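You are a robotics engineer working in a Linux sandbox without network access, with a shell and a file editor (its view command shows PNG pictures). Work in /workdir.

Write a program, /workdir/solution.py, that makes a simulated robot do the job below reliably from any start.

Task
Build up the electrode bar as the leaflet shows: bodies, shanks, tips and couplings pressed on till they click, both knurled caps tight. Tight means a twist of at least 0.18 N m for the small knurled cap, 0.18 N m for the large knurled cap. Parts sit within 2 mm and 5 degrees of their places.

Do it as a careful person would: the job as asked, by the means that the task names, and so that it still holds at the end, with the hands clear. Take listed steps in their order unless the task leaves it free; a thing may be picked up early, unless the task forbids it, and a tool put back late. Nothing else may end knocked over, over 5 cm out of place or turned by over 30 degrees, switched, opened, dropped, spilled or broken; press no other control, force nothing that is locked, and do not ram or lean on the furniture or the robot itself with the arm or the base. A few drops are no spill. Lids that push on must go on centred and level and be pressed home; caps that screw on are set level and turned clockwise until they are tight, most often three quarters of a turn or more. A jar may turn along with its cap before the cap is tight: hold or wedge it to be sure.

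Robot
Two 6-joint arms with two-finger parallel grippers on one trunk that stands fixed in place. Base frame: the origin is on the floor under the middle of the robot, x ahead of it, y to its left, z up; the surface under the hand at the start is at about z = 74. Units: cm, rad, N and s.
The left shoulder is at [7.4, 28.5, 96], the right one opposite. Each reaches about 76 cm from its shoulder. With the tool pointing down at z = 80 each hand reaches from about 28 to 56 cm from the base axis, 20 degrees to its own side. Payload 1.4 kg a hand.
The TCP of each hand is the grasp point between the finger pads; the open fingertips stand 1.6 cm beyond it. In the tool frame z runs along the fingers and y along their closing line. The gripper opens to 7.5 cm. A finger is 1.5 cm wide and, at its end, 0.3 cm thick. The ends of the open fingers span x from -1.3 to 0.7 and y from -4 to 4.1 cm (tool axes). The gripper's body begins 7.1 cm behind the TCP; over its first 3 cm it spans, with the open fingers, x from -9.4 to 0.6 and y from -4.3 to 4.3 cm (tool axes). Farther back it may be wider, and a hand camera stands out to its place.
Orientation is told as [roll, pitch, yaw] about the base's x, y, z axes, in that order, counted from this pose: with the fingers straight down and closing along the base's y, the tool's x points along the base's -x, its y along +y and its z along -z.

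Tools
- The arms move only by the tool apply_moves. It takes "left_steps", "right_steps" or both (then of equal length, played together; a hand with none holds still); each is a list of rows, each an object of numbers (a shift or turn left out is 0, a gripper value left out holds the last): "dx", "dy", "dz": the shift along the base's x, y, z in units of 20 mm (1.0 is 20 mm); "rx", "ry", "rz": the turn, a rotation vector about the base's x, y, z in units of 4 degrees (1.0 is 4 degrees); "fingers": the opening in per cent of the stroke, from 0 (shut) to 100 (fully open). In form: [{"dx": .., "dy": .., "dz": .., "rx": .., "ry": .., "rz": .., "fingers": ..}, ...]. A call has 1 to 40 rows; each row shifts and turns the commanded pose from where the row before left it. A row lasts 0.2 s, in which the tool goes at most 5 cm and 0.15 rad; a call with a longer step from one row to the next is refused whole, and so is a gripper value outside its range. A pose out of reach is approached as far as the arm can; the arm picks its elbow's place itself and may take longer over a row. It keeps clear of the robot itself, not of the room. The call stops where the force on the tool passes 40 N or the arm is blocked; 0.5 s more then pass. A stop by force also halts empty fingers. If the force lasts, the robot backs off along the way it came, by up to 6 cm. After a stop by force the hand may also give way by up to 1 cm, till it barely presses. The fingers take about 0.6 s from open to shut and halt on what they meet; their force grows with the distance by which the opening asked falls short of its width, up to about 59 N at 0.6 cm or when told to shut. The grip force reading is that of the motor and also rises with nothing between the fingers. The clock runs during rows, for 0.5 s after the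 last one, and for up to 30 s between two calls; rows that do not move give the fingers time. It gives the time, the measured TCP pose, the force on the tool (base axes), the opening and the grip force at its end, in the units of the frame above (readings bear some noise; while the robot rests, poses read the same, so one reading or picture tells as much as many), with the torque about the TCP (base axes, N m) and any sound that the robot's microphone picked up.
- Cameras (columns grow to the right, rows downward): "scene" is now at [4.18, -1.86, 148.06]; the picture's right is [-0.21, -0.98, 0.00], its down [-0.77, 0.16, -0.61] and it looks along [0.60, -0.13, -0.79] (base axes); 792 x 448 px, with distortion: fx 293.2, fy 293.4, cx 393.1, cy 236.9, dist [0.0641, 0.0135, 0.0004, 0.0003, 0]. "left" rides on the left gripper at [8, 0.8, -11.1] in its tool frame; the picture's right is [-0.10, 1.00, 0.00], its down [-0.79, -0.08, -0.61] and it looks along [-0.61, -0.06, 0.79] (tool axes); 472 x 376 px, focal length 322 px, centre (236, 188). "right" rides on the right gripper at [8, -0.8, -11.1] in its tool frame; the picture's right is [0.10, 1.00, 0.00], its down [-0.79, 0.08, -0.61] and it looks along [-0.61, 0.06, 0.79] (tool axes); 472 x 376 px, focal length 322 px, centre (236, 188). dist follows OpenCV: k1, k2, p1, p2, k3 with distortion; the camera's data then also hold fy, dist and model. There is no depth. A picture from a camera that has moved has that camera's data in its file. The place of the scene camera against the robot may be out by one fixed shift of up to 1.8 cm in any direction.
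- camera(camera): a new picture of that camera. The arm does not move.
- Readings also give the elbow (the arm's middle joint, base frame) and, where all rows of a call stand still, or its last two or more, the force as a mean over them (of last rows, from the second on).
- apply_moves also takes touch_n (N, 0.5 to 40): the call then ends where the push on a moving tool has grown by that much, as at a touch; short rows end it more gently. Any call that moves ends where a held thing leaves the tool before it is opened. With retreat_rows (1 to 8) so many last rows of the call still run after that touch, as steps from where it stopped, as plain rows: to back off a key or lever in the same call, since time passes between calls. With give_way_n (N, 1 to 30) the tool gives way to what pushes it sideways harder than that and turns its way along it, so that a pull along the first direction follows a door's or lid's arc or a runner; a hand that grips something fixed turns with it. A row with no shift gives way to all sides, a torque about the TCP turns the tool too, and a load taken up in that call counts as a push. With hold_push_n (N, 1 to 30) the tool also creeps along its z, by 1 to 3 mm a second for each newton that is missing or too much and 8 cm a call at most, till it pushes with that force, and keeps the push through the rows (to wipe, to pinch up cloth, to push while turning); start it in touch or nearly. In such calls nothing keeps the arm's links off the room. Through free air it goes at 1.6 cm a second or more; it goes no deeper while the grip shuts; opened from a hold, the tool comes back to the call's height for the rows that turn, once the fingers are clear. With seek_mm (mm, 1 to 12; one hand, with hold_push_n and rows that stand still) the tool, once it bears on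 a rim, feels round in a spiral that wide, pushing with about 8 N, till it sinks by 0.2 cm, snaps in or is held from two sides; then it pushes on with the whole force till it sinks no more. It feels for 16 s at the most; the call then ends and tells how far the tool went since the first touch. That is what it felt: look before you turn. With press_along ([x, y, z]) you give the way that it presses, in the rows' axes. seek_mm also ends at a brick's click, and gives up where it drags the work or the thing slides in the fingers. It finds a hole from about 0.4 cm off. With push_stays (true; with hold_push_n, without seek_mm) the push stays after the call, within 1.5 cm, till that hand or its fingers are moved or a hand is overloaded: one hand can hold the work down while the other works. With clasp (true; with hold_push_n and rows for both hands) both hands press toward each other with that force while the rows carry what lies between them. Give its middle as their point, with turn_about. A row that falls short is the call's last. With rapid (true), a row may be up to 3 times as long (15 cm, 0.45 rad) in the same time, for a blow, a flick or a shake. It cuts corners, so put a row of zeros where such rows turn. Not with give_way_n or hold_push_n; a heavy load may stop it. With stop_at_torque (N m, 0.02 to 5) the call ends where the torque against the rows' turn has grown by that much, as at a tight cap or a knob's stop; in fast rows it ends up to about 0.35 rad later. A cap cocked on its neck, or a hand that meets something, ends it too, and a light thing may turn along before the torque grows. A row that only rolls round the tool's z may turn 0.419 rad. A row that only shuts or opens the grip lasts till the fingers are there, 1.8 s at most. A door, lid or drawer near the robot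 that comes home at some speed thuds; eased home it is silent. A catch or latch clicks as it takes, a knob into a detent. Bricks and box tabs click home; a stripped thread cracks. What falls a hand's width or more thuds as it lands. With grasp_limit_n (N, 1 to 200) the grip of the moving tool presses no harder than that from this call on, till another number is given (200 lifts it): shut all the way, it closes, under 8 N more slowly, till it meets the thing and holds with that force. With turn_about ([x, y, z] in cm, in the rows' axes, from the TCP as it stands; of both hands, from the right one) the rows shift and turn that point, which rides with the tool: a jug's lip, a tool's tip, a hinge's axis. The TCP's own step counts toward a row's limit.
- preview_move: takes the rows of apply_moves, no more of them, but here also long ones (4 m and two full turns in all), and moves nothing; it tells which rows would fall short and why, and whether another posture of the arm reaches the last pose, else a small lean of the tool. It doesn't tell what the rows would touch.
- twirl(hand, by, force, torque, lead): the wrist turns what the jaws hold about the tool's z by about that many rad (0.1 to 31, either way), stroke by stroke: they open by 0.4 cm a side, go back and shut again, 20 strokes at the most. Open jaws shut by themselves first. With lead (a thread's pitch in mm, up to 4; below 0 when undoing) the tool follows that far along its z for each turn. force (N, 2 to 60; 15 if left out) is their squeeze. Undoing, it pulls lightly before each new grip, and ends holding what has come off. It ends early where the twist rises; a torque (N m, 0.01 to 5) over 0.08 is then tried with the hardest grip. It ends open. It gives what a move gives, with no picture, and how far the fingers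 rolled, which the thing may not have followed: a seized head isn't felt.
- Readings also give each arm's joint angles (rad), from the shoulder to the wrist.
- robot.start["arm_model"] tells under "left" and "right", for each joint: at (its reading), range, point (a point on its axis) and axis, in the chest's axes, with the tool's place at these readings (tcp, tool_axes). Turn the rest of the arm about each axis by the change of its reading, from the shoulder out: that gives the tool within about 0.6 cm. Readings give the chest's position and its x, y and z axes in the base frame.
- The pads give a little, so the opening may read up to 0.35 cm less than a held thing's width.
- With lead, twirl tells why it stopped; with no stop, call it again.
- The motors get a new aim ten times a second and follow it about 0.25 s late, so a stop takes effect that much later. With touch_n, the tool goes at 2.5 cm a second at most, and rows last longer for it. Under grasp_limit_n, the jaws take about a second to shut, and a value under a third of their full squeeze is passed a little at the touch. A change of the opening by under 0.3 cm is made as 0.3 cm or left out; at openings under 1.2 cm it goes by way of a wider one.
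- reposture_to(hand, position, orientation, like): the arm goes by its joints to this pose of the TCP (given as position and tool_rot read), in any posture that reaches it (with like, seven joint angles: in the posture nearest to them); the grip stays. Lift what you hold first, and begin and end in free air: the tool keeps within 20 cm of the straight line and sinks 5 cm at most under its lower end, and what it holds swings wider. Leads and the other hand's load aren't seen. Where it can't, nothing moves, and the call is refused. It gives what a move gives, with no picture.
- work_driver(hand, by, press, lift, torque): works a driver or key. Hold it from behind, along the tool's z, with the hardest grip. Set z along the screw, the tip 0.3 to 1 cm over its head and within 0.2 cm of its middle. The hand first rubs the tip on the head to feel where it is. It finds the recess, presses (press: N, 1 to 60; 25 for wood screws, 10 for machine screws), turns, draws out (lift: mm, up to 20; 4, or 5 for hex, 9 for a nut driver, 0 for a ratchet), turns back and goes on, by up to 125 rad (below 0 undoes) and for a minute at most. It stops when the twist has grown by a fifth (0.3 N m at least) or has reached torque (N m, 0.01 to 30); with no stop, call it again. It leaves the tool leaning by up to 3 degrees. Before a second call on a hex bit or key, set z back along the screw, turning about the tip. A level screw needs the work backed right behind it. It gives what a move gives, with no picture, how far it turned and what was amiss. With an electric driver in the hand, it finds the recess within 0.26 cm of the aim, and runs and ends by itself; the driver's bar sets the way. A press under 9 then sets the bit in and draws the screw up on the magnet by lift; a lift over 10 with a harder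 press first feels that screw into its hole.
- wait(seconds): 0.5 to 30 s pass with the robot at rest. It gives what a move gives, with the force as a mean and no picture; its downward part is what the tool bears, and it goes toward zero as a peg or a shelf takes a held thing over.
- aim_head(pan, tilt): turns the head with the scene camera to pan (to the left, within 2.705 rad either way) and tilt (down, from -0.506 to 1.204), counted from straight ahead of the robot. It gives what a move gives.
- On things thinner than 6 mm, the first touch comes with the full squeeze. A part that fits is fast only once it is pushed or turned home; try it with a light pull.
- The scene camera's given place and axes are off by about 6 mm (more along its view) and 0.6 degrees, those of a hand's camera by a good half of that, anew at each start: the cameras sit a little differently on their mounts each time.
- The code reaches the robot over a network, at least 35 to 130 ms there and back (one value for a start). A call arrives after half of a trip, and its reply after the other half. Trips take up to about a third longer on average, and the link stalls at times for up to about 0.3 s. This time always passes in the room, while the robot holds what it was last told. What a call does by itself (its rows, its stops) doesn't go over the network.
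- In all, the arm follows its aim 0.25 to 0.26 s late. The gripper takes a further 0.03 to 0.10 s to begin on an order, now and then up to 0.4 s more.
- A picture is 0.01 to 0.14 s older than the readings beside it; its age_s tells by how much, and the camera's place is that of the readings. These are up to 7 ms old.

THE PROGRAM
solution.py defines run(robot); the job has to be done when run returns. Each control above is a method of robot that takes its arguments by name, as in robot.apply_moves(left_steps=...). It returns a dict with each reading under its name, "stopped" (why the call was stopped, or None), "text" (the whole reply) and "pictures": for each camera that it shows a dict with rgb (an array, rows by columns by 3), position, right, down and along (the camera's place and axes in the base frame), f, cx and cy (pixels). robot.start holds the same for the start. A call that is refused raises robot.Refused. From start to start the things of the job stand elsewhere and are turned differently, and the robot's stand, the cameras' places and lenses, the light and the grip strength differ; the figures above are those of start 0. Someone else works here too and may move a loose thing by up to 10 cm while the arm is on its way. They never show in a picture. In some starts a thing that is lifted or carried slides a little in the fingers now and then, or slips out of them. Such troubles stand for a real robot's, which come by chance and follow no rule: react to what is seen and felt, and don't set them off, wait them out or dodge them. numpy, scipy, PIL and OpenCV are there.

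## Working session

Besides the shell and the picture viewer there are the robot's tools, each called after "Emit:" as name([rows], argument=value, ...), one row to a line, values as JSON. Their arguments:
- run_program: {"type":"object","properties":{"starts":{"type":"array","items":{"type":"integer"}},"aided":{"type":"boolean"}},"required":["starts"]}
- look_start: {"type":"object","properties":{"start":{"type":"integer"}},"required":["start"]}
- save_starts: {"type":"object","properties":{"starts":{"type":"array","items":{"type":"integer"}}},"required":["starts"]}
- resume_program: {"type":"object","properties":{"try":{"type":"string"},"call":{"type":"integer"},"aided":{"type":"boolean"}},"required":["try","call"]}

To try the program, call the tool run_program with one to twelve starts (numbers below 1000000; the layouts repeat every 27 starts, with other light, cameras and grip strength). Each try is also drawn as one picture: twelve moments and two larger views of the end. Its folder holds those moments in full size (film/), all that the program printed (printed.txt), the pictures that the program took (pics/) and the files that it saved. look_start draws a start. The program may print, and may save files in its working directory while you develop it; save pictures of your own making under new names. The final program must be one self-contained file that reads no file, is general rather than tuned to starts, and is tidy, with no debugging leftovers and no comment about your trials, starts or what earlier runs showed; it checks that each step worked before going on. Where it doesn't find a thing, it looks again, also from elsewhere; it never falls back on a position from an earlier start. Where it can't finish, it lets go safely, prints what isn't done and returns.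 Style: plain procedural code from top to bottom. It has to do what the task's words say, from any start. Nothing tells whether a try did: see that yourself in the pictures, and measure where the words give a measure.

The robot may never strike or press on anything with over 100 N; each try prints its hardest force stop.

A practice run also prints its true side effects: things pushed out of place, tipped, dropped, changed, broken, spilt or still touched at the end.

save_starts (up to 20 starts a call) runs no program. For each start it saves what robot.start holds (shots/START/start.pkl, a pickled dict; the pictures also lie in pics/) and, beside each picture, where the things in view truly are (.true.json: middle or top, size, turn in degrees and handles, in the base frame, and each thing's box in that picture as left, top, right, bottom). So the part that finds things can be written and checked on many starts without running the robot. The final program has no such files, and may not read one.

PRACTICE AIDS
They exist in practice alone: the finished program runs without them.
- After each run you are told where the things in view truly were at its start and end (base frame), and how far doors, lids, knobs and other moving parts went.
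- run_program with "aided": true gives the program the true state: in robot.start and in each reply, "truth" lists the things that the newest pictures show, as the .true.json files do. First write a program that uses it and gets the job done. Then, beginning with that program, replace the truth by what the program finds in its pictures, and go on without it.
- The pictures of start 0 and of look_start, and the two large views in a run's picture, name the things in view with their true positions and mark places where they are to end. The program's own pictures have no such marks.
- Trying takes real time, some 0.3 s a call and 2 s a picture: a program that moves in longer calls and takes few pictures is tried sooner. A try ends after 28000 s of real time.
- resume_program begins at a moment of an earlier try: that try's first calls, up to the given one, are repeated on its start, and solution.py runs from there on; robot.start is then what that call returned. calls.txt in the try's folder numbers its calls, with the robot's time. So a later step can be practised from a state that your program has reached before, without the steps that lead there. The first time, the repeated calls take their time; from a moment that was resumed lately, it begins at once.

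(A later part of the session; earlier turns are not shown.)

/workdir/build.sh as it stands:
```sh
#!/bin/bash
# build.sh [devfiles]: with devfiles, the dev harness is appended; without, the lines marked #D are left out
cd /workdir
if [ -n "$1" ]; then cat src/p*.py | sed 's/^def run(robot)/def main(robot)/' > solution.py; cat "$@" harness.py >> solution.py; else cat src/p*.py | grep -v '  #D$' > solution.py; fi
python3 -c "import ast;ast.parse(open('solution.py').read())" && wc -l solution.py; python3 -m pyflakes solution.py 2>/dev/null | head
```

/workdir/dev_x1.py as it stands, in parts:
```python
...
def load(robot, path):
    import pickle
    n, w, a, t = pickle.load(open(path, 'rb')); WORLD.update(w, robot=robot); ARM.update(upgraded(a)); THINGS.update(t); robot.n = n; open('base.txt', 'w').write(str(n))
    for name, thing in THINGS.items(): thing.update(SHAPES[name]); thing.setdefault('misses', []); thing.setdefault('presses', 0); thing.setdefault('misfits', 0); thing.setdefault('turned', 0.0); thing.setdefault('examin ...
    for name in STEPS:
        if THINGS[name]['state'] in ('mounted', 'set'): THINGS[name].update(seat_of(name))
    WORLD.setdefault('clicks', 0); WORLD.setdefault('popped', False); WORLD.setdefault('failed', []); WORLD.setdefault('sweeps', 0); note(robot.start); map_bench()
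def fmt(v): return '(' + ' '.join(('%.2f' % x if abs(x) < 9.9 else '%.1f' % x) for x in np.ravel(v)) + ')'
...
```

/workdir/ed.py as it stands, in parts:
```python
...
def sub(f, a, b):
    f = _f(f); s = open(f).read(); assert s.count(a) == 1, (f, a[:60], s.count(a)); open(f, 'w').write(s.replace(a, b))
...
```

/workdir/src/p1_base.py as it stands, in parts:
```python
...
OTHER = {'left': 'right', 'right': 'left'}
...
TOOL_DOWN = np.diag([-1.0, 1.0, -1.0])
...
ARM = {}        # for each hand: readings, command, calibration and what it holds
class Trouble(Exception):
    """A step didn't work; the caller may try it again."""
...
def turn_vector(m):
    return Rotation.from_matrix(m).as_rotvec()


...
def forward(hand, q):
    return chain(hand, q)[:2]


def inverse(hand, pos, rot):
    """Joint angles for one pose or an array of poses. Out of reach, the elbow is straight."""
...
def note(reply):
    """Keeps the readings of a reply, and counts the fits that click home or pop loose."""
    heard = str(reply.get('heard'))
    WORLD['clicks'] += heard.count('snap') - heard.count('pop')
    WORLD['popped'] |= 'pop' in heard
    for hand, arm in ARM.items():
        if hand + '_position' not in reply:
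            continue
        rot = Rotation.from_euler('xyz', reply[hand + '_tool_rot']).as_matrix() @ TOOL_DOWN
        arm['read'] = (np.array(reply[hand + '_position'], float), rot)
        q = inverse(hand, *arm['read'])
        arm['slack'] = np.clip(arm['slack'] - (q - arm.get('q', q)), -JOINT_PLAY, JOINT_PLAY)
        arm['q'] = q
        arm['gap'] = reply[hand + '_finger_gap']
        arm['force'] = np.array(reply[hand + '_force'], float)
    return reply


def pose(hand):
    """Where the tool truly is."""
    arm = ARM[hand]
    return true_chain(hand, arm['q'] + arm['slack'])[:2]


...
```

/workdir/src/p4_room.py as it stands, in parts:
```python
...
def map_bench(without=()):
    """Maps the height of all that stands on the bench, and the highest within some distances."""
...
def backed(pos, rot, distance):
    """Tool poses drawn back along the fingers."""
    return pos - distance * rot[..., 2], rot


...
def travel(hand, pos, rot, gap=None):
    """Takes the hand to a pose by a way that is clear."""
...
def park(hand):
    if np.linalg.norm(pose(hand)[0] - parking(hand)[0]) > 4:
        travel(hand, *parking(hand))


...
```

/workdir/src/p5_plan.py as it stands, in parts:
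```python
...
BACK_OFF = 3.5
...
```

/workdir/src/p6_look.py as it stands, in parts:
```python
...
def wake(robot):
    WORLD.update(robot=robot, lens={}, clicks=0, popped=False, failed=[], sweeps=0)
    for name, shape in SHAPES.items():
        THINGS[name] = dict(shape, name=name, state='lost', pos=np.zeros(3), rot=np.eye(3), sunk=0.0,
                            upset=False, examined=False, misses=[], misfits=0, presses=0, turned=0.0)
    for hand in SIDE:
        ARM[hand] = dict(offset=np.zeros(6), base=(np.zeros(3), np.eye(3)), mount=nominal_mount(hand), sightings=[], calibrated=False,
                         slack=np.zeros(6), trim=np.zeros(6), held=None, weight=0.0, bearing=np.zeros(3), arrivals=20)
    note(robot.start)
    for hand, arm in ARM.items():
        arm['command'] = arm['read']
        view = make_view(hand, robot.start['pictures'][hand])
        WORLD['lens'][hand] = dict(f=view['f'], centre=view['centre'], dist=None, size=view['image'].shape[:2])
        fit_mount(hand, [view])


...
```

```bash
cd /workdir && sed -n 271,530p src/p7_act.py
```

```text
        if height < limit or clicks_owed() < 0:
            return aim
        for miss, share in ((landing, 0.8), (aim['pos'], 0.4)):
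            belief *= 1 - share * np.exp(-((seat['pos'] + OFFSETS - miss)[..., :2] ** 2).sum(-1) / 0.16 ** 2)
        draw_up(thing, seat, entry)
    thing['misfits'] += 1
    draw_up(thing, seat, seat['entries'][0] + 0.7)
    raise Trouble(f"the {thing['name']} doesn't go in")


def insert(thing, hold):
    """Lowers a held part into or onto its place. It is let go there unless it can be pressed home in this hold."""
    hand = hold['hand']
    _, _, entries, fastening = STEPS[thing['name']]
    travel(hand, *raised(hold['tool'], entries[0] + 1.3))
    reach(hand, *raised(hold['tool'], entries[0] + 1.3), 0.3)
    view = photograph(hand)
    seat = seat_of(thing['name'], local_bar(view))
    print('  seat', fmt(seat['pos'] - seat_of(thing['name'])['pos']), fmt(np.degrees(seat['rot'][:2, 2])))  #D
    measure_held(thing, view)
    for entry in entries:
        seat = feel_for(thing, hold, seat, entry)
    if not snug(thing) and 'tube' not in thing['name']:
        must(move(hand, *raised(tool_for(seat, thing['grasp'], hold['tool']), -0.5), step=0.4, pause=1))
    print('  in', fmt(track(thing)['pos'] - seat['pos']), 'F', fmt(ARM[hand]['force']))  #D
    thing.update(seat_of(thing['name']), state='set')
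    if fastening != 'press' or lever(*pose(hand)) > 8:
        back_away(hand, hold['gap'])
        photograph(hand)  #D
        print('  left', off_truth(thing))  #D


def check(thing, in_doubt='set'):
    """Looks whether a part that was let go is right down in its place. If it stands higher, it is to be taken again."""
    hand, views, fits = WORLD['aim'][0], [], []
    map_bench()
    for _ in range(4):
        views.append(look(hand, np.vstack(pieces_of(thing))[::7] + 0.5 * UP, 17, views) if views else photograph(hand))
        found, fit = over_seat(thing, views[-1], local_bar(views[-1]))
        fits.append(fit)
        lifts = np.array([guess['lift'] for guess in found]) - 0.3 * snug(thing)
        lead = np.sum(fits, 0)[lifts < 0.4].max() - np.sum(fits, 0)[lifts > 0.8].max()
        if np.max(fits, 0)[lifts < 0.4].max() > 0.72 and lead > 0.08:
            return
    if np.max(fits) < 0.68:
        thing.update(state='lost', upset=True)
    elif lead < -0.3:
        thing.update(found[np.sum(fits, 0).argmax()], state='stuck')
    else:
        thing['state'] = in_doubt
    if thing['state'] != 'set':
        raise Trouble(f"the {thing['name']} isn't down in its place")


def retrieve(thing):
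    """Looks for a lost part: first in its place, if it was last near that."""
    seat = seat_of(thing['name'])
    if np.linalg.norm((thing['pos'] - seat['pos'])[:2]) < 2:
        thing.update(seat, state='set')
        with suppress(Trouble):
            check(thing, 'lost')
    if thing['state'] == 'lost':
        find_again(thing)


def clicks_owed():
    return sum(THINGS[name]['state'] == 'mounted' and step[3] == 'press' for name, step in STEPS.items()) - WORLD['clicks']


def push_home(thing):
    """Pushes a part straight down, harder and harder, till no click is missing. After a mishap a click may be another part's."""
    if not holder_of(thing):
        take(thing, pressing_hold(thing))
    hand = holder_of(thing)
    station = pose(hand)
    r0 = ARM[hand]['read'][0]; print('  lever %.1f reach %.1f' % (lever(*station), np.linalg.norm(station[0][:2] - [6, 30 * SIDE[hand]])))  #D
    for force in (10, 15, 19, 23, 27, 30, 33, 36):
        if clicks_owed() < 0 and (force > 23 or not (thing['presses'] or WORLD['popped'])):
            break
        reply = bear_down(hand, station, force)
        print('  press', force, fmt(ARM[hand]['force']), fmt(reply[hand + '_moment']), 'moved', fmt(ARM[hand]['read'][0] - r0))  #D
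        if reply['stopped'] or np.linalg.norm(ARM[hand]['force']) > 35:
            break
    ARM[hand]['q'] = readings_for(hand, *station)
    back_away(hand, 2 * grip_drum(thing)[2] + 1.2, 2.0)
    photograph(hand)  #D
    print('  left', off_truth(thing))  #D


def press(thing):
    """Presses a part on till it clicks, and others again if one has popped loose. At a second failure it is taken off."""
    if holder_of(thing) or clicks_owed() >= 0 or WORLD['popped']:
        push_home(thing)
    tops = {step[0]: THINGS[name] for name, step in STEPS.items() if THINGS[name]['state'] == 'mounted' and step[3]}
    tops.pop(STEPS[thing['name']][0], None)
    for top in sorted(tops.values(), key=lambda top: np.linalg.norm(top['pos'] - thing['pos'])):
        if WORLD['popped'] and clicks_owed() >= 0 and thing['presses']:
            push_home(top)
    if clicks_owed() >= 0:
        thing['presses'] += 1
        if thing['presses'] % 2 == 0:
            thing['state'] = 'stuck'
        raise Trouble(f"the {thing['name']} didn't click")
    WORLD.update(popped=False, clicks=WORLD['clicks'] + clicks_owed() + 1)


def advance(thing):
    """Does the next thing that a part needs."""
    if thing['state'] == 'lost':
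        retrieve(thing)
    elif thing['state'] == 'set':
        for step in {'press': [press], 'screw': [check, screw], None: [check]}[STEPS[thing['name']][3]]:
            step(thing)
        thing['state'] = 'mounted'
    elif thing['state'] == 'loose' and not thing['examined']:
        examine(thing)
    else:
        leg = plan(thing, seat_of(thing['name']), holder_of(thing))
        print('  plan', described(leg))  #D
        if np.isinf(leg['cost']):
            raise Trouble(f"there is no way to bring the {thing['name']} to its place")
        if 'shift' in leg['pick']:
            slide(thing, leg['pick'])
        elif thing['state'] != 'held':
            pick(thing, leg['pick'])
        elif leg['place'] is None:
            insert(thing, leg['drop'])
        else:
            set_down(thing, leg['drop'], leg['place'])


def recover(thing):
    """After a step that failed: finds out whether a held part is still there, and gets the hand clear.

    A part that twice didn't go in is put down, to be looked at and taken anew.
    """
    hand = holder_of(thing)
    if hand and slipped_out(thing):
        track(thing).update(state='lost', upset=True)
        ARM[hand].update(held=None, weight=0.0)
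    elif hand and thing['state'] == 'held':
        move(hand, *raised(pose(hand), 1.5), step=0.8, pause=2)
        measure_held(thing, photograph(hand))
        if thing['misfits'] > 1:
            thing['misfits'] = 0
            put_aside(thing)
    for hand, arm in ARM.items():
        if arm['held'] and THINGS[arm['held']]['state'] != 'held':
            back_away(hand, arm['gap'] + 1.2)
    if thing['state'] == 'set' and STEPS[thing['name']][3] == 'press':
        check(thing)


def mount(thing):
    """Sees a part through to its place. What goes wrong is tried again in another way, but not for ever."""
    step, troubles = advance, []
    for _ in range(70):
        try:
            if thing['state'] == 'set': save(thing['name'] + ' set')  #D
            step(thing)
            step = advance
        except Trouble as trouble:
            print('  TROUBLE', trouble, WORLD['robot'].n)  #D
            WORLD['failed'].append(WORLD['aim'])
            step, troubles = recover, troubles + [trouble]
        if thing['state'] == 'mounted':
            return
        if len(troubles) > 8:
            raise troubles[-1]
    raise Trouble(f"the {thing['name']} doesn't get to its place")


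def screw(thing):
    """Turns a cap clockwise, stroke by stroke. Where the twist rises, it goes on by small steps till the cap is tight.

    A cap that binds too soon sits cocked. It is undone, to be set on anew.
    """
    hold, stroke = turning_hold(thing)
    print('  turning', hold['hand'], np.degrees(hold['grasp']['slant']), hold['grasp']['level'], hold['cost'], np.degrees(stroke))  #D
    take(thing, hold)
    hand, arm = hold['hand'], ARM[hold['hand']]
    pos, rot = pose(hand)
    axis = pos + rot @ arm['bearing']
    angles = np.arange(0, stroke, 0.05)
    twist = 0.0
    for _ in range(int(5 * 2 * np.pi / stroke)):
        arc = [(axis + spin @ (pos - axis), spin @ rot) for spin in about(2, -angles)]
        arm['weight'] = -4.0
        commands = [command_for(hand, readings_for(hand, *station)) for station in arc]
        play(hand, commands[:1])
        if play(hand, commands[::2] + commands[-1:], stop_at_torque=TIGHT)['stopped']:
            done = int(-turn_vector(pose(hand)[1] @ rot.T)[2] / 0.05)
            for command in commands[done + 1:done + 11]:
                twist = max(twist, play(hand, [command] * 3)[hand + '_moment'][2])
                print('    twist', twist, fmt(arm['force']))  #D
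                if twist > 1.4 * TIGHT:
                    break
        turned = -turn_vector(pose(hand)[1] @ rot.T)[2]
        thing['turned'] += turned
        print('  stroke %.0f %.0f' % (np.degrees(turned), np.degrees(thing['turned'])), fmt(arm['force']), '%.2f' % (pose(hand)[0] - pos)[2])  #D
        if twist > 1.15 * TIGHT:
            break
        loosen(hand, hold['gap'])
        follow(hand, arc[int(turned / 0.05)::-3])
        pos = pos - CAP_PITCH * turned / (2 * np.pi) * UP
        reach(hand, pos, rot, 0.15)
        must(stay(hand, 1, 0.0))
    if twist > TIGHT and thing['turned'] < CAP_TURNS * 2 * np.pi:
        for _ in range(int(thing['turned'] / stroke) + 2):
            loosen(hand, hold['gap'])
            must(follow(hand, arc[::2], pause=1))
            must(stay(hand, 1, 0.0))
            must(follow(hand, arc[::-2]))
            arc = [raised(station, CAP_PITCH * stroke / (2 * np.pi)) for station in arc]
        thing.update(state='stuck', turned=0.0)
    back_away(hand, hold['gap'])
    photograph(hand)  #D
    print('  left', off_truth(thing))  #D
    if twist < TIGHT or thing['state'] == 'stuck':
        raise Trouble(f"the {thing['name']} doesn't get tight")


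# ---------------------------------------------------------------------------------------------- the job

def clear_away(hand):
    """Puts what a hand still holds on the bench, and takes the hand out of the way."""
    thing = THINGS.get(ARM[hand]['held'])
    map_bench()
    if thing and thing['state'] == 'held' and not slipped_out(thing):
        put_aside(thing)
        if holder_of(thing):
            move(hand, *raised(pose(hand), TABLE - skin_of(track(thing))[:, 2].min()), step=0.4, touch_n=5)
    if ARM[hand]['held']:
        back_away(hand, ARM[hand]['gap'] + 1.2)
    park(hand)


def run(robot):
    wake(robot)
    try:
        survey()
        report(); save('survey')  #D
        for name in STEPS:
            print('==', name, 't', robot.t)  #D
            mount(THINGS[name])
            save(name)  #D
    except (Trouble, robot.Refused) as trouble:
        print('Stopped:', trouble)
    for hand in ARM if 'heights' in WORLD else ():
        try:
            clear_away(hand)
        except (Trouble, robot.Refused) as trouble:
            print(f"The {hand} hand isn't parked:", trouble)
    undone = [name for name in STEPS if THINGS[name]['state'] != 'mounted']
    print('Not done: ' + ', '.join(undone) if undone else 'The electrode bar is built.')
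    final()  #D
```

```bash
cd /workdir && cat ed.py && python3 - <<'E'
from ed import *
sub('p1', """        arm['read'] = (np.array(reply[hand + '_position'], float), rot)
        q = inverse(hand, *arm['read'])
""", """        q = inverse(hand, np.array(reply[hand + '_position'], float), rot)
""")
sub('p6', "arm['command'] = arm['read']", "arm['command'] = forward(hand, arm['q'])")
sub('p7', "r0 = ARM[hand]['read'][0]; print", "r0 = station[0]; print")
sub('p7', "fmt(ARM[hand]['read'][0] - r0)", "fmt(pose(hand)[0] - r0)")
sub('p7', """    hand, arm = hold['hand'], ARM[hold['hand']]
    park(OTHER[hand])
    map_bench()
    travel(hand, *backed(*hold['tool'], BACK_OFF), hold['gap'])
""", """    hand, arm = hold['hand'], ARM[hold['hand']]
    if np.isinf(hold['cost']):
        raise Trouble(f"no hand gets at the {thing['name']}")
    park(OTHER[hand])
    map_bench()
    travel(hand, *backed(*hold['tool'], BACK_OFF), hold['gap'])
""")
E
grep -n "'read'" src/* dev_x1.py harness.py; ./build.sh dev_x1.py; cat harness.py
```

```text
import glob, re
def _f(f):
    return glob.glob('/workdir/src/' + f + '*')[0] if f.startswith('p') else f
def sub(f, a, b):
    f = _f(f); s = open(f).read(); assert s.count(a) == 1, (f, a[:60], s.count(a)); open(f, 'w').write(s.replace(a, b))
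def func(f, name, text):
    """replace a top-level function"""
    f = _f(f); s = open(f).read()
    m = re.search(r'^def ' + name + r'\(.*?\n(?=\n\n|\Z)', s, re.S | re.M); assert m, name
    open(f, 'w').write(s[:m.start()] + text.strip('\n') + '\n' + s[m.end():])
2420 solution.py


def run(robot):
    import sys, pickle, time, traceback
    np.set_printoptions(precision=2, suppress=True, linewidth=200)
    real = sys.stdout; sys.stdout = open('out.txt', 'w', buffering=1); t0 = time.time()
    f = open('log.pkl', 'wb'); pickle.dump(('start', {}, robot.start), f)
    class Proxy:
        Refused = robot.Refused; start = robot.start; n = 0; truth = robot.start.get('truth'); t = 0
        def __getattr__(s, name):
            def g(**k):
                r = getattr(robot, name)(**k); s.n += 1
                pickle.dump((name, k, r), f); f.flush()
                if r.get('truth'): s.truth = r['truth']
                s.t = r.get('time', s.t)
                ex = [l for l in r['text'].split('\n') if not l.startswith(('time', 'left_', 'right_', 'chest', 'head', 'left joints', 'right joints', 'taken', 'stops so far'))]
                if ex: print(f'   !! #{s.n} t={s.t}', name, {a: b for a, b in k.items() if 'steps' not in a}, ex)
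                return r
            return g
    try:
        main(Proxy())
    except (Enough, Trouble) as e:
        print('ENDED', repr(e))
    except Exception:
        print(traceback.format_exc()); print('CRASH', file=real)
    print('real', round(time.time() - t0), 'cpu', round(time.process_time())); sys.stdout = real
```

```bash
cd /workdir && ls shots | head -80 | tr '\n' ' '; cat lib.py | head -40
```

```text
0 1 10 11 12 13 14 15 16 17 18 19 2 27 28 3 4 5 54 6 7 8 9 # offline helpers: load the sources and replay logs
import glob, pickle, json, os, sys
import numpy as np, cv2
np.set_printoptions(precision=2, suppress=True, linewidth=200)
for _f in sorted(glob.glob('/workdir/src/p*.py')):
    exec(compile(open(_f).read(), _f, 'exec'))
def records(run):
    out = []
    with open(f'/workdir/runs/{run}/log.pkl', 'rb') as f:
        while True:
            try: out.append(pickle.load(f))
            except EOFError: return out
def reset(start):
    ARM.clear(); WORLD.clear(); WORLD['clicks'] = 0; WORLD['popped'] = False
    for hand in SIDE:
        ARM[hand] = dict(offset=np.zeros(6), base=(np.zeros(3), np.eye(3)), slack=np.zeros(6), mount=nominal_mount(hand), sightings=[], calibrated=False, held=None)
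    note(start)
    for hand in SIDE: ARM[hand]['command'] = ARM[hand]['read']
def layout(n):
    things = {}
    for f in glob.glob(f'/workdir/shots/{n}/pics/*.true.json'):
        for t in json.load(open(f))['things']: things[(t['name'], tuple(t['centre']))] = t
    return list(things.values())
def montage(tiles, cols, path):
    H = max(t.shape[0] for t in tiles); W = max(t.shape[1] for t in tiles)
    tiles = [np.pad(np.clip(t, 0, 255).astype(np.uint8), ((0, H - t.shape[0]), (0, W - t.shape[1]), (0, 0))) for t in tiles]
    while len(tiles) % cols: tiles.append(tiles[0] * 0)
    cv2.imwrite(path, np.vstack([np.hstack(tiles[i:i + cols]) for i in range(0, len(tiles), cols)])[..., ::-1])
def replay_survey(run, hands=('right', 'left')):
    R = records(run); reset(R[0][2]); views = []
    for hand in SIDE: fit_mount(hand, [make_view(hand, R[0][2]['pictures'][hand])])
    for i, (name, k, r) in enumerate(R[1:], 1):
        note(r)
        if name != 'camera': continue
        v = make_view(k['camera'], r['pictures'][k['camera']]); v['n'] = i; v['raw'] = r['pictures'][k['camera']]['rgb']; views.append(v)
        if v['name'] == 'scene': find_bar(v); continue
        if v['name'] not in hands: continue
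        own = [u for u in views if u['name'] == v['name']]
        if len(own) <= 4:
            sight_bar(v, arm_mask(v, 6)); calibrate()
```

```bash
cd /workdir && sed -i "s/ARM\[hand\]\['command'\] = ARM\[hand\]\['read'\]/ARM[hand]['command'] = forward(hand, ARM[hand]['q'])/" lib.py && python3 - <<'E'
from lib import *
class R: start = pickle.load(open('shots/3/start.pkl','rb'))
wake(R)
for h in ARM: print(ARM[h]['command'][0], R.start[h+'_position'], np.degrees(turn_vector(ARM[h]['command'][1] @ TOOL_DOWN.T)), np.degrees(R.start[h+'_tool_rot']))
E
```

```text
[ 25.98   8.77 100.08] [25.98, 8.77, 100.08] [-0.97 -0.69 -0.12] [-0.97 -0.69 -0.11]
[ 35.24 -25.49  97.02] [35.24, -25.49, 97.02] [-0.29  0.97 -0.05] [-0.29  0.97 -0.06]
```

Emit:
run_program(starts=[81,84,85,89,90,93,94,95,96,99,100,115], aided=true)

```text
start 81: the program ran to its end; ended at 1897 s after 1189 calls; force stops 0; side effects: none; picture: runs/049_start81/film.png
truly, at the start (base frame, cm): long water tube middle [37.7, 14.8, 78.5], turned -85.0 degrees; short water tube middle [43.7, 15.3, 77.5], turned -85.0 degrees; small insulating bush middle [61.5, -5.6, 75.4], turned 77.0 degrees; small ceramic pin middle [39.1, -44.7, 76.1], turned -174.0 degrees; large insulating bush middle [32.2, -34.3, 75.4], turned 87.0 degrees; large ceramic pin middle [55.6, -10.3, 76.1], turned -76.0 degrees; long copper shank middle [52.4, -0.3, 75.9], turned -21.0 degrees; domed welding tip middle [61.6, -12.0, 75.1], turned -58.0 degrees; short copper shank middle [33.1, -7.4, 75.1], turned -151.0 degrees; domed welding tip middle [34.0, 2.7, 75.1], turned 167.0 degrees; small electrode body middle [48.9, -31.8, 75.3], turned -104.0 degrees; small knurled cap middle [58.8, -25.6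, 75.4], turned 68.0 degrees; large electrode body middle [34.1, -19.4, 75.7], turned 45.0 degrees; large knurled cap middle [36.6, -29.0, 75.4], turned -97.0 degrees; blue water coupling middle [40.9, 28.0, 75.0], turned -164.0 degrees; red water coupling middle [57.6, -17.3, 75.0], turned 178.0 degrees
truly, at the end (base frame, cm): long copper shank middle [48.0, -1.8, 80.4], turned 125.0 degrees; domed welding tip middle [48.0, -1.8, 84.4], turned -110.0 degrees; short copper shank middle [48.0, -20.2, 79.4], turned -101.0 degrees; domed welding tip middle [48.0, -20.2, 82.4], turned 96.0 degrees; small electrode body middle [48.0, -7.8, 78.8], turned -87.0 degrees; small knurled cap middle [48.0, -7.8, 81.7], turned -98.0 degrees; large electrode body middle [48.0, -14.2, 78.8], turned -75.0 degrees; large knurled cap middle [48.0, -14.2, 81.7], turned -42.0 degrees; blue water coupling middle [48.0, 2.8, 79.2], turned 35.0 degrees; red water coupling middle [48.0, -24.8, 79.2], turned -77.0 degrees; white stem holder middle [54.0, -39.0, 75.3], turned -90.0 degrees

start 84: the program ran to its end; ended at 1724 s after 1049 calls; force stops 0; side effects: none; picture: runs/049_start84/film.png
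truly, at the start (base frame, cm): long water tube middle [36.1, 18.9, 78.5], turned -103.0 degrees; small insulating bush middle [57.0, -28.3, 75.4], turned -35.0 degrees; small ceramic pin middle [59.9, -22.5, 76.1], turned 0.0 degrees; large insulating bush middle [62.9, -16.1, 75.4], turned 136.0 degrees; large ceramic pin middle [68.6, -32.0, 76.1], turned -53.0 degrees; long copper shank middle [53.3, 29.2, 75.1], turned -56.0 degrees; domed welding tip middle [64.4, -9.9, 75.1], turned 137.0 degrees; short copper shank middle [32.4, -14.5, 75.1], turned -117.0 degrees; domed welding tip middle [38.0, -18.8, 75.1], turned 40.0 degrees; small electrode body middle [55.6, -6.1, 75.3], turned -60.0 degrees; small knurled cap middle [33.5, 0.1, 75.4], turned -55.0 degrees; large electrode body middle [32.7, -19.6, 75.7], turned 101.0 degrees; large knurled cap middle [38.3, -51.7, 75.4], turned 98.0 degrees; blue water coupling middle [39.7, -9.1, 75.0], turned 99.0 degrees; red water coupling middle [56.0, -16.5, 75.0], turned -149.0 degrees; black shank holder middle [41.3, 14.8, 75.4], turned -103.0 degrees
truly, at the end (base frame, cm): large ceramic pin middle [48.0, -14.2, 82.5], turned -54.0 degrees; long copper shank middle [48.0, -1.8, 80.4], turned 97.0 degrees; domed welding tip middle [48.0, -1.8, 84.3], turned 130.0 degrees; short copper shank middle [48.0, -20.2, 79.4], turned -84.0 degrees; domed welding tip middle [48.0, -20.2, 82.3], turned -152.0 degrees; small electrode body middle [48.0, -7.8, 78.8], turned -159.0 degrees; small knurled cap middle [48.0, -7.8, 81.7], turned -97.0 degrees; large electrode body middle [48.0, -14.2, 78.8], turned 179.0 degrees; large knurled cap middle [48.0, -14.2, 81.7], turned 53.0 degrees; blue water coupling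 middle [48.0, 2.8, 79.2], turned 149.0 degrees; red water coupling middle [48.0, -24.8, 79.2], turned -76.0 degrees; white stem holder middle [54.0, -39.0, 75.3], turned -90.0 degrees

start 85: the program ran to its end; ended at 1631 s after 987 calls; force stops 0; side effects: none; picture: runs/049_start85/film.png
truly, at the start (base frame, cm): long water tube middle [43.0, 27.6, 78.5], turned -89.0 degrees; short water tube middle [49.0, 27.7, 77.5], turned -89.0 degrees; small insulating bush middle [38.9, -34.6, 75.4], turned -122.0 degrees; small ceramic pin middle [69.5, -22.9, 76.1], turned 94.0 degrees; large insulating bush middle [63.0, -16.5, 75.4], turned -33.0 degrees; large ceramic pin middle [38.0, -27.2, 76.1], turned -10.0 degrees; long copper shank middle [36.6, 24.7, 75.1], turned 28.0 degrees; domed welding tip middle [32.7, 25.6, 75.1], turned 13.0 degrees; short copper shank middle [55.3, 9.8, 75.1], turned -98.0 degrees; domed welding tip middle [36.9, -3.0, 75.1], turned 135.0 degrees; small electrode body middle [45.9, -40.5, 75.3], turned -56.0 degrees; small knurled cap middle [58.7, 4.9, 75.4], turned 150.0 degrees; large electrode body middle [64.6, -34.5, 75.7], turned -54.0 degrees; large knurled cap middle [38.3, -14.6, 75.4], turned -143.0 degrees; blue water coupling middle [32.3, 10.3, 75.0], turned -125.0 degrees; red water coupling middle [52.4, 8.3, 75.8], turned -35.0 degrees
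truly, at the end (base frame, cm): large ceramic pin middle [48.0, -4.2, 82.5], turned 8.0 degrees; long copper shank middle [48.0, 8.2, 80.4], turned 133.0 degrees; domed welding tip middle [48.0, -10.2, 82.4], turned 68.0 degrees; short copper shank middle [48.0, -10.2, 79.4], turned -148.0 degrees; domed welding tip middle [48.0, 8.2, 84.4], turned -74.0 degrees; small electrode body middle [48.0, 2.2, 78.8], turned -69.0 degrees; small knurled cap middle [48.0, 2.2, 81.7], turned 101.0 degrees; large electrode body middle [48.0, -4.2, 78.8], turned 155.0 degrees; large knurled cap middle [48.0, -4.2, 81.7], turned 54.0 degrees; blue water coupling middle [48.0, 12.8, 79.2], turned 79.0 degrees; red water coupling middle [48.0, -14.8, 79.2], turned -102.0 degrees; black shank holder middle [49.0, 24.9, 75.4], turned -89.0 degrees

start 89: the program ran to its end; ended at 1877 s after 1151 calls; force stops 0; side effects: none; picture: runs/049_start89/film.png
truly, at the start (base frame, cm): long water tube middle [52.0, 28.9, 78.5], turned -104.0 degrees; short water tube middle [57.8, 27.4, 77.5], turned -104.0 degrees; small insulating bush middle [41.5, -32.4, 75.4], turned 26.0 degrees; small ceramic pin middle [49.0, -9.8, 76.9], turned -66.0 degrees; large insulating bush middle [55.8, -25.2, 75.4], turned 24.0 degrees; large ceramic pin middle [66.0, -17.5, 76.1], turned -155.0 degrees; long copper shank middle [46.4, 9.4, 75.1], turned -79.0 degrees; domed welding tip middle [74.8, 24.0, 75.1], turned -99.0 degrees; short copper shank middle [34.6, 1.6, 75.1], turned -103.0 degrees; domed welding tip middle [41.6, -16.1, 75.1], turned 174.0 degrees; small electrode body middle [49.5, -31.5, 75.3], turned -78.0 degrees; small knurled cap middle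 [36.5, -15.5, 75.4], turned -171.0 degrees; large electrode body middle [35.3, -29.6, 75.7], turned -83.0 degrees; large knurled cap middle [56.9, -44.0, 75.4], turned 8.0 degrees; blue water coupling middle [42.1, 28.3, 75.0], turned 134.0 degrees; red water coupling middle [65.5, -8.6, 75.0], turned -130.0 degrees
truly, at the end (base frame, cm): small ceramic pin middle [53.0, -2.8, 82.5], turned -68.0 degrees; large ceramic pin middle [53.0, -9.2, 82.5], turned -147.0 degrees; long copper shank middle [53.0, 3.2, 80.4], turned 137.0 degrees; domed welding tip middle [53.1, 3.1, 84.4], turned -71.0 degrees; short copper shank middle [53.0, -15.2, 79.4], turned -117.0 degrees; domed welding tip middle [53.0, -15.2, 82.3], turned 61.0 degrees; small electrode body middle [53.0, -2.8, 78.8], turned -86.0 degrees; small knurled cap middle [53.0, -2.8, 81.7], turned 74.0 degrees; large electrode body middle [53.0, -9.2, 78.8], turned -154.0 degrees; large knurled cap middle [53.0, -9.2, 81.7], turned 23.0 degrees; blue water coupling middle [53.0, 7.7, 79.2], turned 125.0 degrees; red water coupling middle [52.9, -19.8, 79.2], turned -171.0 degrees

start 90: the program ran to its end; ended at 1760 s after 1028 calls; force stops 0; side effects: none; picture: runs/049_start90/film.png
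truly, at the start (base frame, cm): small insulating bush middle [61.9, 13.3, 75.4], turned -124.0 degrees; small ceramic pin middle [37.0, 11.9, 76.1], turned -131.0 degrees; large insulating bush middle [75.5, -18.8, 75.4], turned -5.0 degrees; large ceramic pin middle [63.2, -32.8, 76.1], turned -127.0 degrees; long copper shank middle [43.3, 14.4, 75.1], turned -97.0 degrees; domed welding tip middle [67.0, 18.9, 75.1], turned -113.0 degrees; short copper shank middle [67.8, 1.8, 75.1], turned 17.0 degrees; domed welding tip middle [43.2, 5.8, 75.1], turned -158.0 degrees; small electrode body middle [40.1, -29.5, 75.3], turned -112.0 degrees; small knurled cap middle [62.5, -8.6, 75.4], turned 103.0 degrees; large electrode body middle [44.2, -21.9, 75.7], turned 65.0 degrees; large knurled cap middle [42.2, -10.1, 75.4], turned -169.0 degrees; blue water coupling middle [40.9, 33.3, 75.0], turned -12.0 degrees; red water coupling middle [61.9, 6.9, 75.0], turned 103.0 degrees; black shank holder middle [59.2, 35.0, 75.4], turned -98.0 degrees; white stem holder middle [59.0, -24.0, 75.3], turned -90.0 degrees
truly, at the end (base frame, cm): long copper shank middle [53.0, 13.2, 80.4], turned 170.0 degrees; domed welding tip middle [53.0, 13.2, 84.3], turned -63.0 degrees; short copper shank middle [53.0, -5.2, 79.4], turned 26.0 degrees; domed welding tip middle [53.0, -5.2, 82.3], turned 93.0 degrees; small electrode body middle [53.0, 7.2, 78.8], turned 111.0 degrees; small knurled cap middle [53.0, 7.2, 81.7], turned 26.0 degrees; large electrode body middle [53.0, 0.8, 78.8], turned -180.0 degrees; large knurled cap middle [53.0, 0.8, 81.7], turned -140.0 degrees; blue water coupling middle [53.0, 17.8, 79.2], turned 93.0 degrees; red water coupling middle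 [53.0, -9.8, 79.2], turned -149.0 degrees

start 93: the program ran to its end; ended at 1555 s after 960 calls; force stops 1, the hardest at 40 N; side effects: none; picture: runs/049_start93/film.png
truly, at the start (base frame, cm): short water tube middle [52.7, 21.9, 77.5], turned -128.0 degrees; small insulating bush middle [33.6, -5.3, 75.4], turned 1.0 degrees; small ceramic pin middle [61.6, -17.0, 76.1], turned 63.0 degrees; large insulating bush middle [57.2, 6.5, 75.4], turned -163.0 degrees; large ceramic pin middle [56.7, -16.8, 76.1], turned 77.0 degrees; long copper shank middle [34.3, 24.2, 75.1], turned -95.0 degrees; domed welding tip middle [49.2, 35.9, 75.1], turned -170.0 degrees; short copper shank middle [65.5, 26.0, 75.1], turned -87.0 degrees; domed welding tip middle [35.9, 4.1, 75.1], turned -96.0 degrees; small electrode body middle [39.0, -24.0, 75.3], turned 12.0 degrees; small knurled cap middle [33.5, -17.8, 75.4], turned -146.0 degrees; large electrode body middle [31.8, -26.4, 75.7], turned 42.0 degrees; large knurled cap middle [57.3, -7.4, 75.4], turned -114.0 degrees; blue water coupling middle [41.9, -0.8, 75.1], turned -140.0 degrees; red water coupling middle [37.7, -9.4, 75.0], turned -21.0 degrees; black shank holder middle [51.0, 19.7, 75.4], turned -128.0 degrees
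truly, at the end (base frame, cm): large ceramic pin middle [48.0, -9.2, 82.5], turned -66.0 degrees; long copper shank middle [48.0, 3.2, 80.4], turned 141.0 degrees; domed welding tip middle [48.0, -15.2, 82.4], turned -149.0 degrees; short copper shank middle [48.0, -15.2, 79.4], turned 148.0 degrees; domed welding tip middle [48.0, 3.2, 84.4], turned -76.0 degrees; small electrode body middle [48.0, -2.8, 78.8], turned 102.0 degrees; small knurled cap middle [48.0, -2.8, 81.7], turned -122.0 degrees; large electrode body middle [48.0, -9.2, 78.8], turned -165.0 degrees; large knurled cap middle [48.0, -9.2, 81.7], turned -163.0 degrees; blue water coupling middle [48.0, 7.8, 79.2], turned 146.0 degrees; red water coupling middle [48.0, -19.8, 79.2], turned -97.0 degrees; white stem holder middle [54.0, -34.0, 75.3], turned -90.0 degrees

start 94: the program ran to its end; ended at 1629 s after 987 calls; force stops 0; side effects: none; picture: runs/049_start94/film.png
truly, at the start (base frame, cm): long water tube middle [45.0, 29.8, 78.5], turned -90.0 degrees; short water tube middle [51.0, 29.8, 77.5], turned -90.0 degrees; small insulating bush middle [46.6, 17.7, 75.4], turned -102.0 degrees; small ceramic pin middle [57.5, -10.0, 76.1], turned 170.0 degrees; large insulating bush middle [32.6, 10.2, 75.4], turned -113.0 degrees; large ceramic pin middle [38.5, -31.3, 76.1], turned 152.0 degrees; long copper shank middle [31.3, 20.3, 75.1], turned -93.0 degrees; domed welding tip middle [39.1, -4.9, 75.1], turned 124.0 degrees; short copper shank middle [39.1, 13.8, 75.1], turned 35.0 degrees; domed welding tip middle [62.8, 17.5, 75.1], turned 36.0 degrees; small electrode body middle [62.1, -8.8, 75.3], turned -10.0 degrees; small knurled cap middle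 [60.8, -2.1, 75.4], turned -66.0 degrees; large electrode body middle [60.2, -19.4, 75.7], turned -47.0 degrees; large knurled cap middle [37.2, -18.5, 75.4], turned 69.0 degrees; blue water coupling middle [47.8, 34.9, 75.0], turned -180.0 degrees; red water coupling middle [39.6, 5.0, 75.0], turned -21.0 degrees
truly, at the end (base frame, cm): small ceramic pin middle [48.0, 2.2, 82.5], turned 48.0 degrees; long copper shank middle [48.0, 8.2, 80.4], turned 157.0 degrees; domed welding tip middle [48.0, -10.2, 82.4], turned 94.0 degrees; short copper shank middle [48.0, -10.2, 79.4], turned -102.0 degrees; domed welding tip middle [48.0, 8.2, 84.4], turned -14.0 degrees; small electrode body middle [48.0, 2.2, 78.8], turned 48.0 degrees; small knurled cap middle [48.0, 2.2, 81.7], turned -123.0 degrees; large electrode body middle [48.0, -4.2, 78.8], turned 162.0 degrees; large knurled cap middle [48.0, -4.2, 81.7], turned 135.0 degrees; blue water coupling middle [48.0, 12.8, 79.2], turned 106.0 degrees; red water coupling middle [48.0, -14.8, 79.2], turned -89.0 degrees; black shank holder middle [51.0, 27.0, 75.4], turned -90.0 degrees

start 95: the program ran to its end; ended at 1641 s after 990 calls; force stops 0; side effects: none; picture: runs/049_start95/film.png
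truly, at the start (base frame, cm): long water tube middle [50.0, 19.8, 78.5], turned -90.0 degrees; short water tube middle [56.0, 19.8, 77.5], turned -90.0 degrees; small insulating bush middle [50.3, -31.6, 75.4], turned 37.0 degrees; small ceramic pin middle [49.8, -17.7, 76.9], turned -77.0 degrees; large insulating bush middle [54.4, 8.9, 75.4], turned -119.0 degrees; large ceramic pin middle [42.1, -32.3, 76.1], turned 36.0 degrees; long copper shank middle [64.2, 28.2, 75.1], turned -48.0 degrees; domed welding tip middle [41.9, -3.0, 75.1], turned -156.0 degrees; short copper shank middle [44.8, 12.7, 75.1], turned 88.0 degrees; domed welding tip middle [40.0, 12.9, 75.1], turned -74.0 degrees; small electrode body middle [48.8, -39.8, 75.3], turned 164.0 degrees; small knurled cap middle [37.4, -39.3, 75.4], turned 32.0 degrees; large electrode body middle [65.2, -12.6, 75.7], turned -159.0 degrees; large knurled cap middle [41.6, -15.6, 75.4], turned -171.0 degrees; blue water coupling middle [47.1, -7.3, 75.1], turned -127.0 degrees; red water coupling middle [61.4, 5.2, 75.0], turned 63.0 degrees
truly, at the end (base frame, cm): long copper shank middle [53.0, -1.8, 80.4], turned 121.0 degrees; domed welding tip middle [53.0, -20.2, 82.3], turned 45.0 degrees; short copper shank middle [53.0, -20.2, 79.4], turned -91.0 degrees; domed welding tip middle [53.0, -1.9, 84.4], turned 179.0 degrees; small electrode body middle [53.0, -7.8, 78.8], turned 109.0 degrees; small knurled cap middle [53.0, -7.8, 81.7], turned -53.0 degrees; large electrode body middle [53.0, -14.2, 78.8], turned -165.0 degrees; large knurled cap middle [53.0, -14.2, 81.7], turned 179.0 degrees; blue water coupling middle [53.0, 2.8, 79.2], turned 139.0 degrees; red water coupling middle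 [53.0, -24.9, 79.2], turned -165.0 degrees

start 96: the program ran to its end; ended at 1822 s after 1165 calls; force stops 1, the hardest at 40 N; side effects: none; picture: runs/049_start96/film.png
truly, at the start (base frame, cm): long water tube middle [50.5, 27.9, 78.5], turned -90.0 degrees; short water tube middle [56.5, 27.9, 77.5], turned -90.0 degrees; small insulating bush middle [44.2, -2.2, 75.4], turned -28.0 degrees; small ceramic pin middle [60.4, -13.8, 76.1], turned -108.0 degrees; large insulating bush middle [43.0, -37.1, 75.4], turned -163.0 degrees; large ceramic pin middle [67.1, -5.0, 76.1], turned 26.0 degrees; long copper shank middle [61.8, 6.8, 75.1], turned -22.0 degrees; domed welding tip middle [48.7, 35.4, 75.1], turned -162.0 degrees; short copper shank middle [66.5, 15.8, 75.1], turned -29.0 degrees; small electrode body middle [42.3, -18.3, 75.3], turned -64.0 degrees; small knurled cap middle [40.6, -8.6, 75.4], turned -94.0 degrees; large electrode body middle [49.3, -25.8, 75.7], turned 142.0 degrees; large knurled cap middle [70.1, -28.5, 75.4], turned -3.0 degrees; blue water coupling middle [39.3, 24.6, 75.0], turned -134.0 degrees; red water coupling middle [35.6, 10.0, 75.0], turned 16.0 degrees; black shank holder middle [56.6, 25.1, 75.4], turned -90.0 degrees
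truly, at the end (base frame, cm): small ceramic pin middle [53.0, 2.2, 82.5], turned -78.0 degrees; large ceramic pin middle [53.0, -4.2, 82.5], turned -33.0 degrees; long copper shank middle [53.0, 8.2, 80.4], turned 148.0 degrees; domed welding tip middle [53.0, 8.2, 84.4], turned 173.0 degrees; short copper shank middle [53.0, -10.2, 79.4], turned -66.0 degrees; domed welding tip middle [53.0, -10.2, 82.4], turned 22.0 degrees; small electrode body middle [53.0, 2.2, 78.8], turned 93.0 degrees; small knurled cap middle [53.0, 2.2, 81.7], turned -8.0 degrees; large electrode body middle [53.0, -4.2, 78.8], turned -168.0 degrees; large knurled cap middle [53.0, -4.2, 81.7], turned -64.0 degrees; blue water coupling middle [53.0, 12.8, 79.2], turned 57.0 degrees; red water coupling middle [53.0, -14.8, 79.2], turned -56.0 degrees

start 99: the program ran to its end; ended at 1694 s after 1033 calls; force stops 0; side effects: none; picture: runs/049_start99/film.png
truly, at the start (base frame, cm): long water tube middle [41.2, 33.9, 78.5], turned -69.0 degrees; short water tube middle [46.8, 36.0, 77.5], turned -69.0 degrees; small insulating bush middle [34.4, -7.8, 75.4], turned 37.0 degrees; small ceramic pin middle [54.2, -32.2, 76.1], turned -5.0 degrees; large insulating bush middle [39.2, -5.0, 75.4], turned -136.0 degrees; large ceramic pin middle [36.4, -21.5, 76.1], turned 140.0 degrees; long copper shank middle [56.3, 15.4, 75.1], turned -90.0 degrees; domed welding tip middle [38.5, 8.6, 75.1], turned 42.0 degrees; short copper shank middle [37.4, 30.6, 75.1], turned 88.0 degrees; domed welding tip middle [32.7, 20.4, 75.1], turned -68.0 degrees; small electrode body middle [42.3, 1.8, 75.5], turned 116.0 degrees; small knurled cap middle [60.1, -3.1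, 75.4], turned 118.0 degrees; large electrode body middle [44.0, -25.2, 75.7], turned -168.0 degrees; large knurled cap middle [62.4, 4.3, 75.4], turned -180.0 degrees; blue water coupling middle [52.1, 22.3, 75.0], turned -23.0 degrees; red water coupling middle [57.8, 30.4, 75.0], turned -47.0 degrees
truly, at the end (base frame, cm): large ceramic pin middle [48.0, 0.8, 82.5], turned 156.0 degrees; long copper shank middle [48.0, 13.2, 80.4], turned 55.0 degrees; domed welding tip middle [48.0, -5.2, 82.4], turned -178.0 degrees; short copper shank middle [48.0, -5.2, 79.4], turned -146.0 degrees; domed welding tip middle [48.0, 13.2, 84.3], turned 75.0 degrees; small electrode body middle [48.0, 7.2, 78.8], turned -126.0 degrees; small knurled cap middle [48.0, 7.2, 81.7], turned 48.0 degrees; large electrode body middle [48.0, 0.8, 78.8], turned -165.0 degrees; large knurled cap middle [48.0, 0.8, 81.7], turned 152.0 degrees; blue water coupling middle [48.0, 17.8, 79.2], turned 2.0 degrees; red water coupling middle [48.0, -9.8, 79.2], turned -172.0 degrees; black shank holder middle [47.8, 33.4, 75.4], turned -69.0 degrees

start 100: the program ran to its end; ended at 1910 s after 1159 calls; force stops 1, the hardest at 40 N; side effects: none; picture: runs/049_start100/film.png
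truly, at the start (base frame, cm): long water tube middle [44.4, 34.9, 78.5], turned -99.0 degrees; short water tube middle [50.3, 34.0, 77.5], turned -99.0 degrees; small insulating bush middle [45.3, 18.7, 75.4], turned 132.0 degrees; small ceramic pin middle [41.0, -32.3, 76.1], turned 155.0 degrees; large insulating bush middle [62.6, -7.2, 75.4], turned -160.0 degrees; large ceramic pin middle [62.9, -13.8, 76.1], turned 25.0 degrees; long copper shank middle [56.8, 13.6, 75.1], turned 44.0 degrees; domed welding tip middle [61.0, 8.2, 75.1], turned 110.0 degrees; short copper shank middle [59.5, 36.4, 75.1], turned 123.0 degrees; domed welding tip middle [35.9, 6.0, 75.1], turned -107.0 degrees; small electrode body middle [60.9, 1.9, 75.3], turned 50.0 degrees; small knurled cap middle [33.4, 10.4, 75.4], turned -88.0 degrees; large electrode body middle [54.4, -20.2, 75.7], turned 78.0 degrees; large knurled cap middle [33.0, -16.2, 75.4], turned 126.0 degrees; blue water coupling middle [64.8, 20.1, 75.0], turned 70.0 degrees; red water coupling middle [40.3, 36.9, 75.0], turned -117.0 degrees
truly, at the end (base frame, cm): large ceramic pin middle [48.0, -4.2, 82.5], turned 9.0 degrees; long copper shank middle [48.0, 8.2, 80.4], turned 125.0 degrees; domed welding tip middle [48.0, 8.2, 84.4], turned 118.0 degrees; short copper shank middle [48.0, -10.2, 79.4], turned -161.0 degrees; domed welding tip middle [48.0, -10.2, 82.3], turned -41.0 degrees; small electrode body middle [48.0, 2.2, 78.8], turned 59.0 degrees; small knurled cap middle [48.0, 2.2, 81.7], turned 93.0 degrees; large electrode body middle [48.0, -4.2, 78.8], turned -147.0 degrees; large knurled cap middle [48.0, -4.2, 81.7], turned -63.0 degrees; blue water coupling middle [48.0, 12.8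, 79.2], turned 58.0 degrees; red water coupling middle [48.0, -14.8, 79.2], turned 131.0 degrees; black shank holder middle [49.7, 31.1, 75.4], turned -100.0 degrees

start 115: the program ran to its end; ended at 2098 s after 1271 calls; force stops 0; side effects: none; picture: runs/049_start115/film.png
truly, at the start (base frame, cm): long water tube middle [55.9, 40.0, 78.5], turned -102.0 degrees; small insulating bush middle [58.4, -17.8, 75.4], turned 75.0 degrees; small ceramic pin middle [54.3, -30.4, 77.1], turned 95.0 degrees; large insulating bush middle [47.2, -26.6, 75.4], turned 92.0 degrees; large ceramic pin middle [64.8, 7.5, 76.1], turned -39.0 degrees; long copper shank middle [42.9, 41.1, 75.1], turned 103.0 degrees; domed welding tip middle [46.9, 30.4, 75.1], turned 24.0 degrees; short copper shank middle [74.2, 35.9, 75.1], turned -1.0 degrees; domed welding tip middle [37.7, 9.2, 75.1], turned -7.0 degrees; small electrode body middle [53.5, -22.4, 75.3], turned 1.0 degrees; small knurled cap middle [39.8, 14.3, 75.4], turned 36.0 degrees; large electrode body middle [59.0, 6.6, 75.7], turned -77.0 degrees; large knurled cap middle [39.6, 1.4, 75.4], turned -134.0 degrees; blue water coupling middle [39.2, 25.6, 75.0], turned -140.0 degrees; red water coupling middle [45.8, 17.4, 75.0], turned -118.0 degrees; white stem holder middle [60.2, -28.1, 75.3], turned -72.0 degrees
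truly, at the end (base frame, cm): large ceramic pin middle [53.0, 0.7, 82.5], turned -16.0 degrees; long copper shank middle [53.0, 13.2, 80.4], turned 180.0 degrees; domed welding tip middle [53.0, -5.2, 82.3], turned 46.0 degrees; short copper shank middle [53.0, -5.2, 79.4], turned 146.0 degrees; domed welding tip middle [53.0, 13.2, 84.3], turned -56.0 degrees; small electrode body middle [53.0, 7.2, 78.8], turned -122.0 degrees; small knurled cap middle [53.0, 7.2, 81.7], turned -30.0 degrees; large electrode body middle [53.0, 0.8, 78.8], turned -158.0 degrees; large knurled cap middle [53.0, 0.8, 81.7], turned 119.0 degrees; blue water coupling middle [53.0, 17.8, 79.2], turned 88.0 degrees; red water coupling middle [53.0, -9.8, 79.2], turned -146.0 degrees
```

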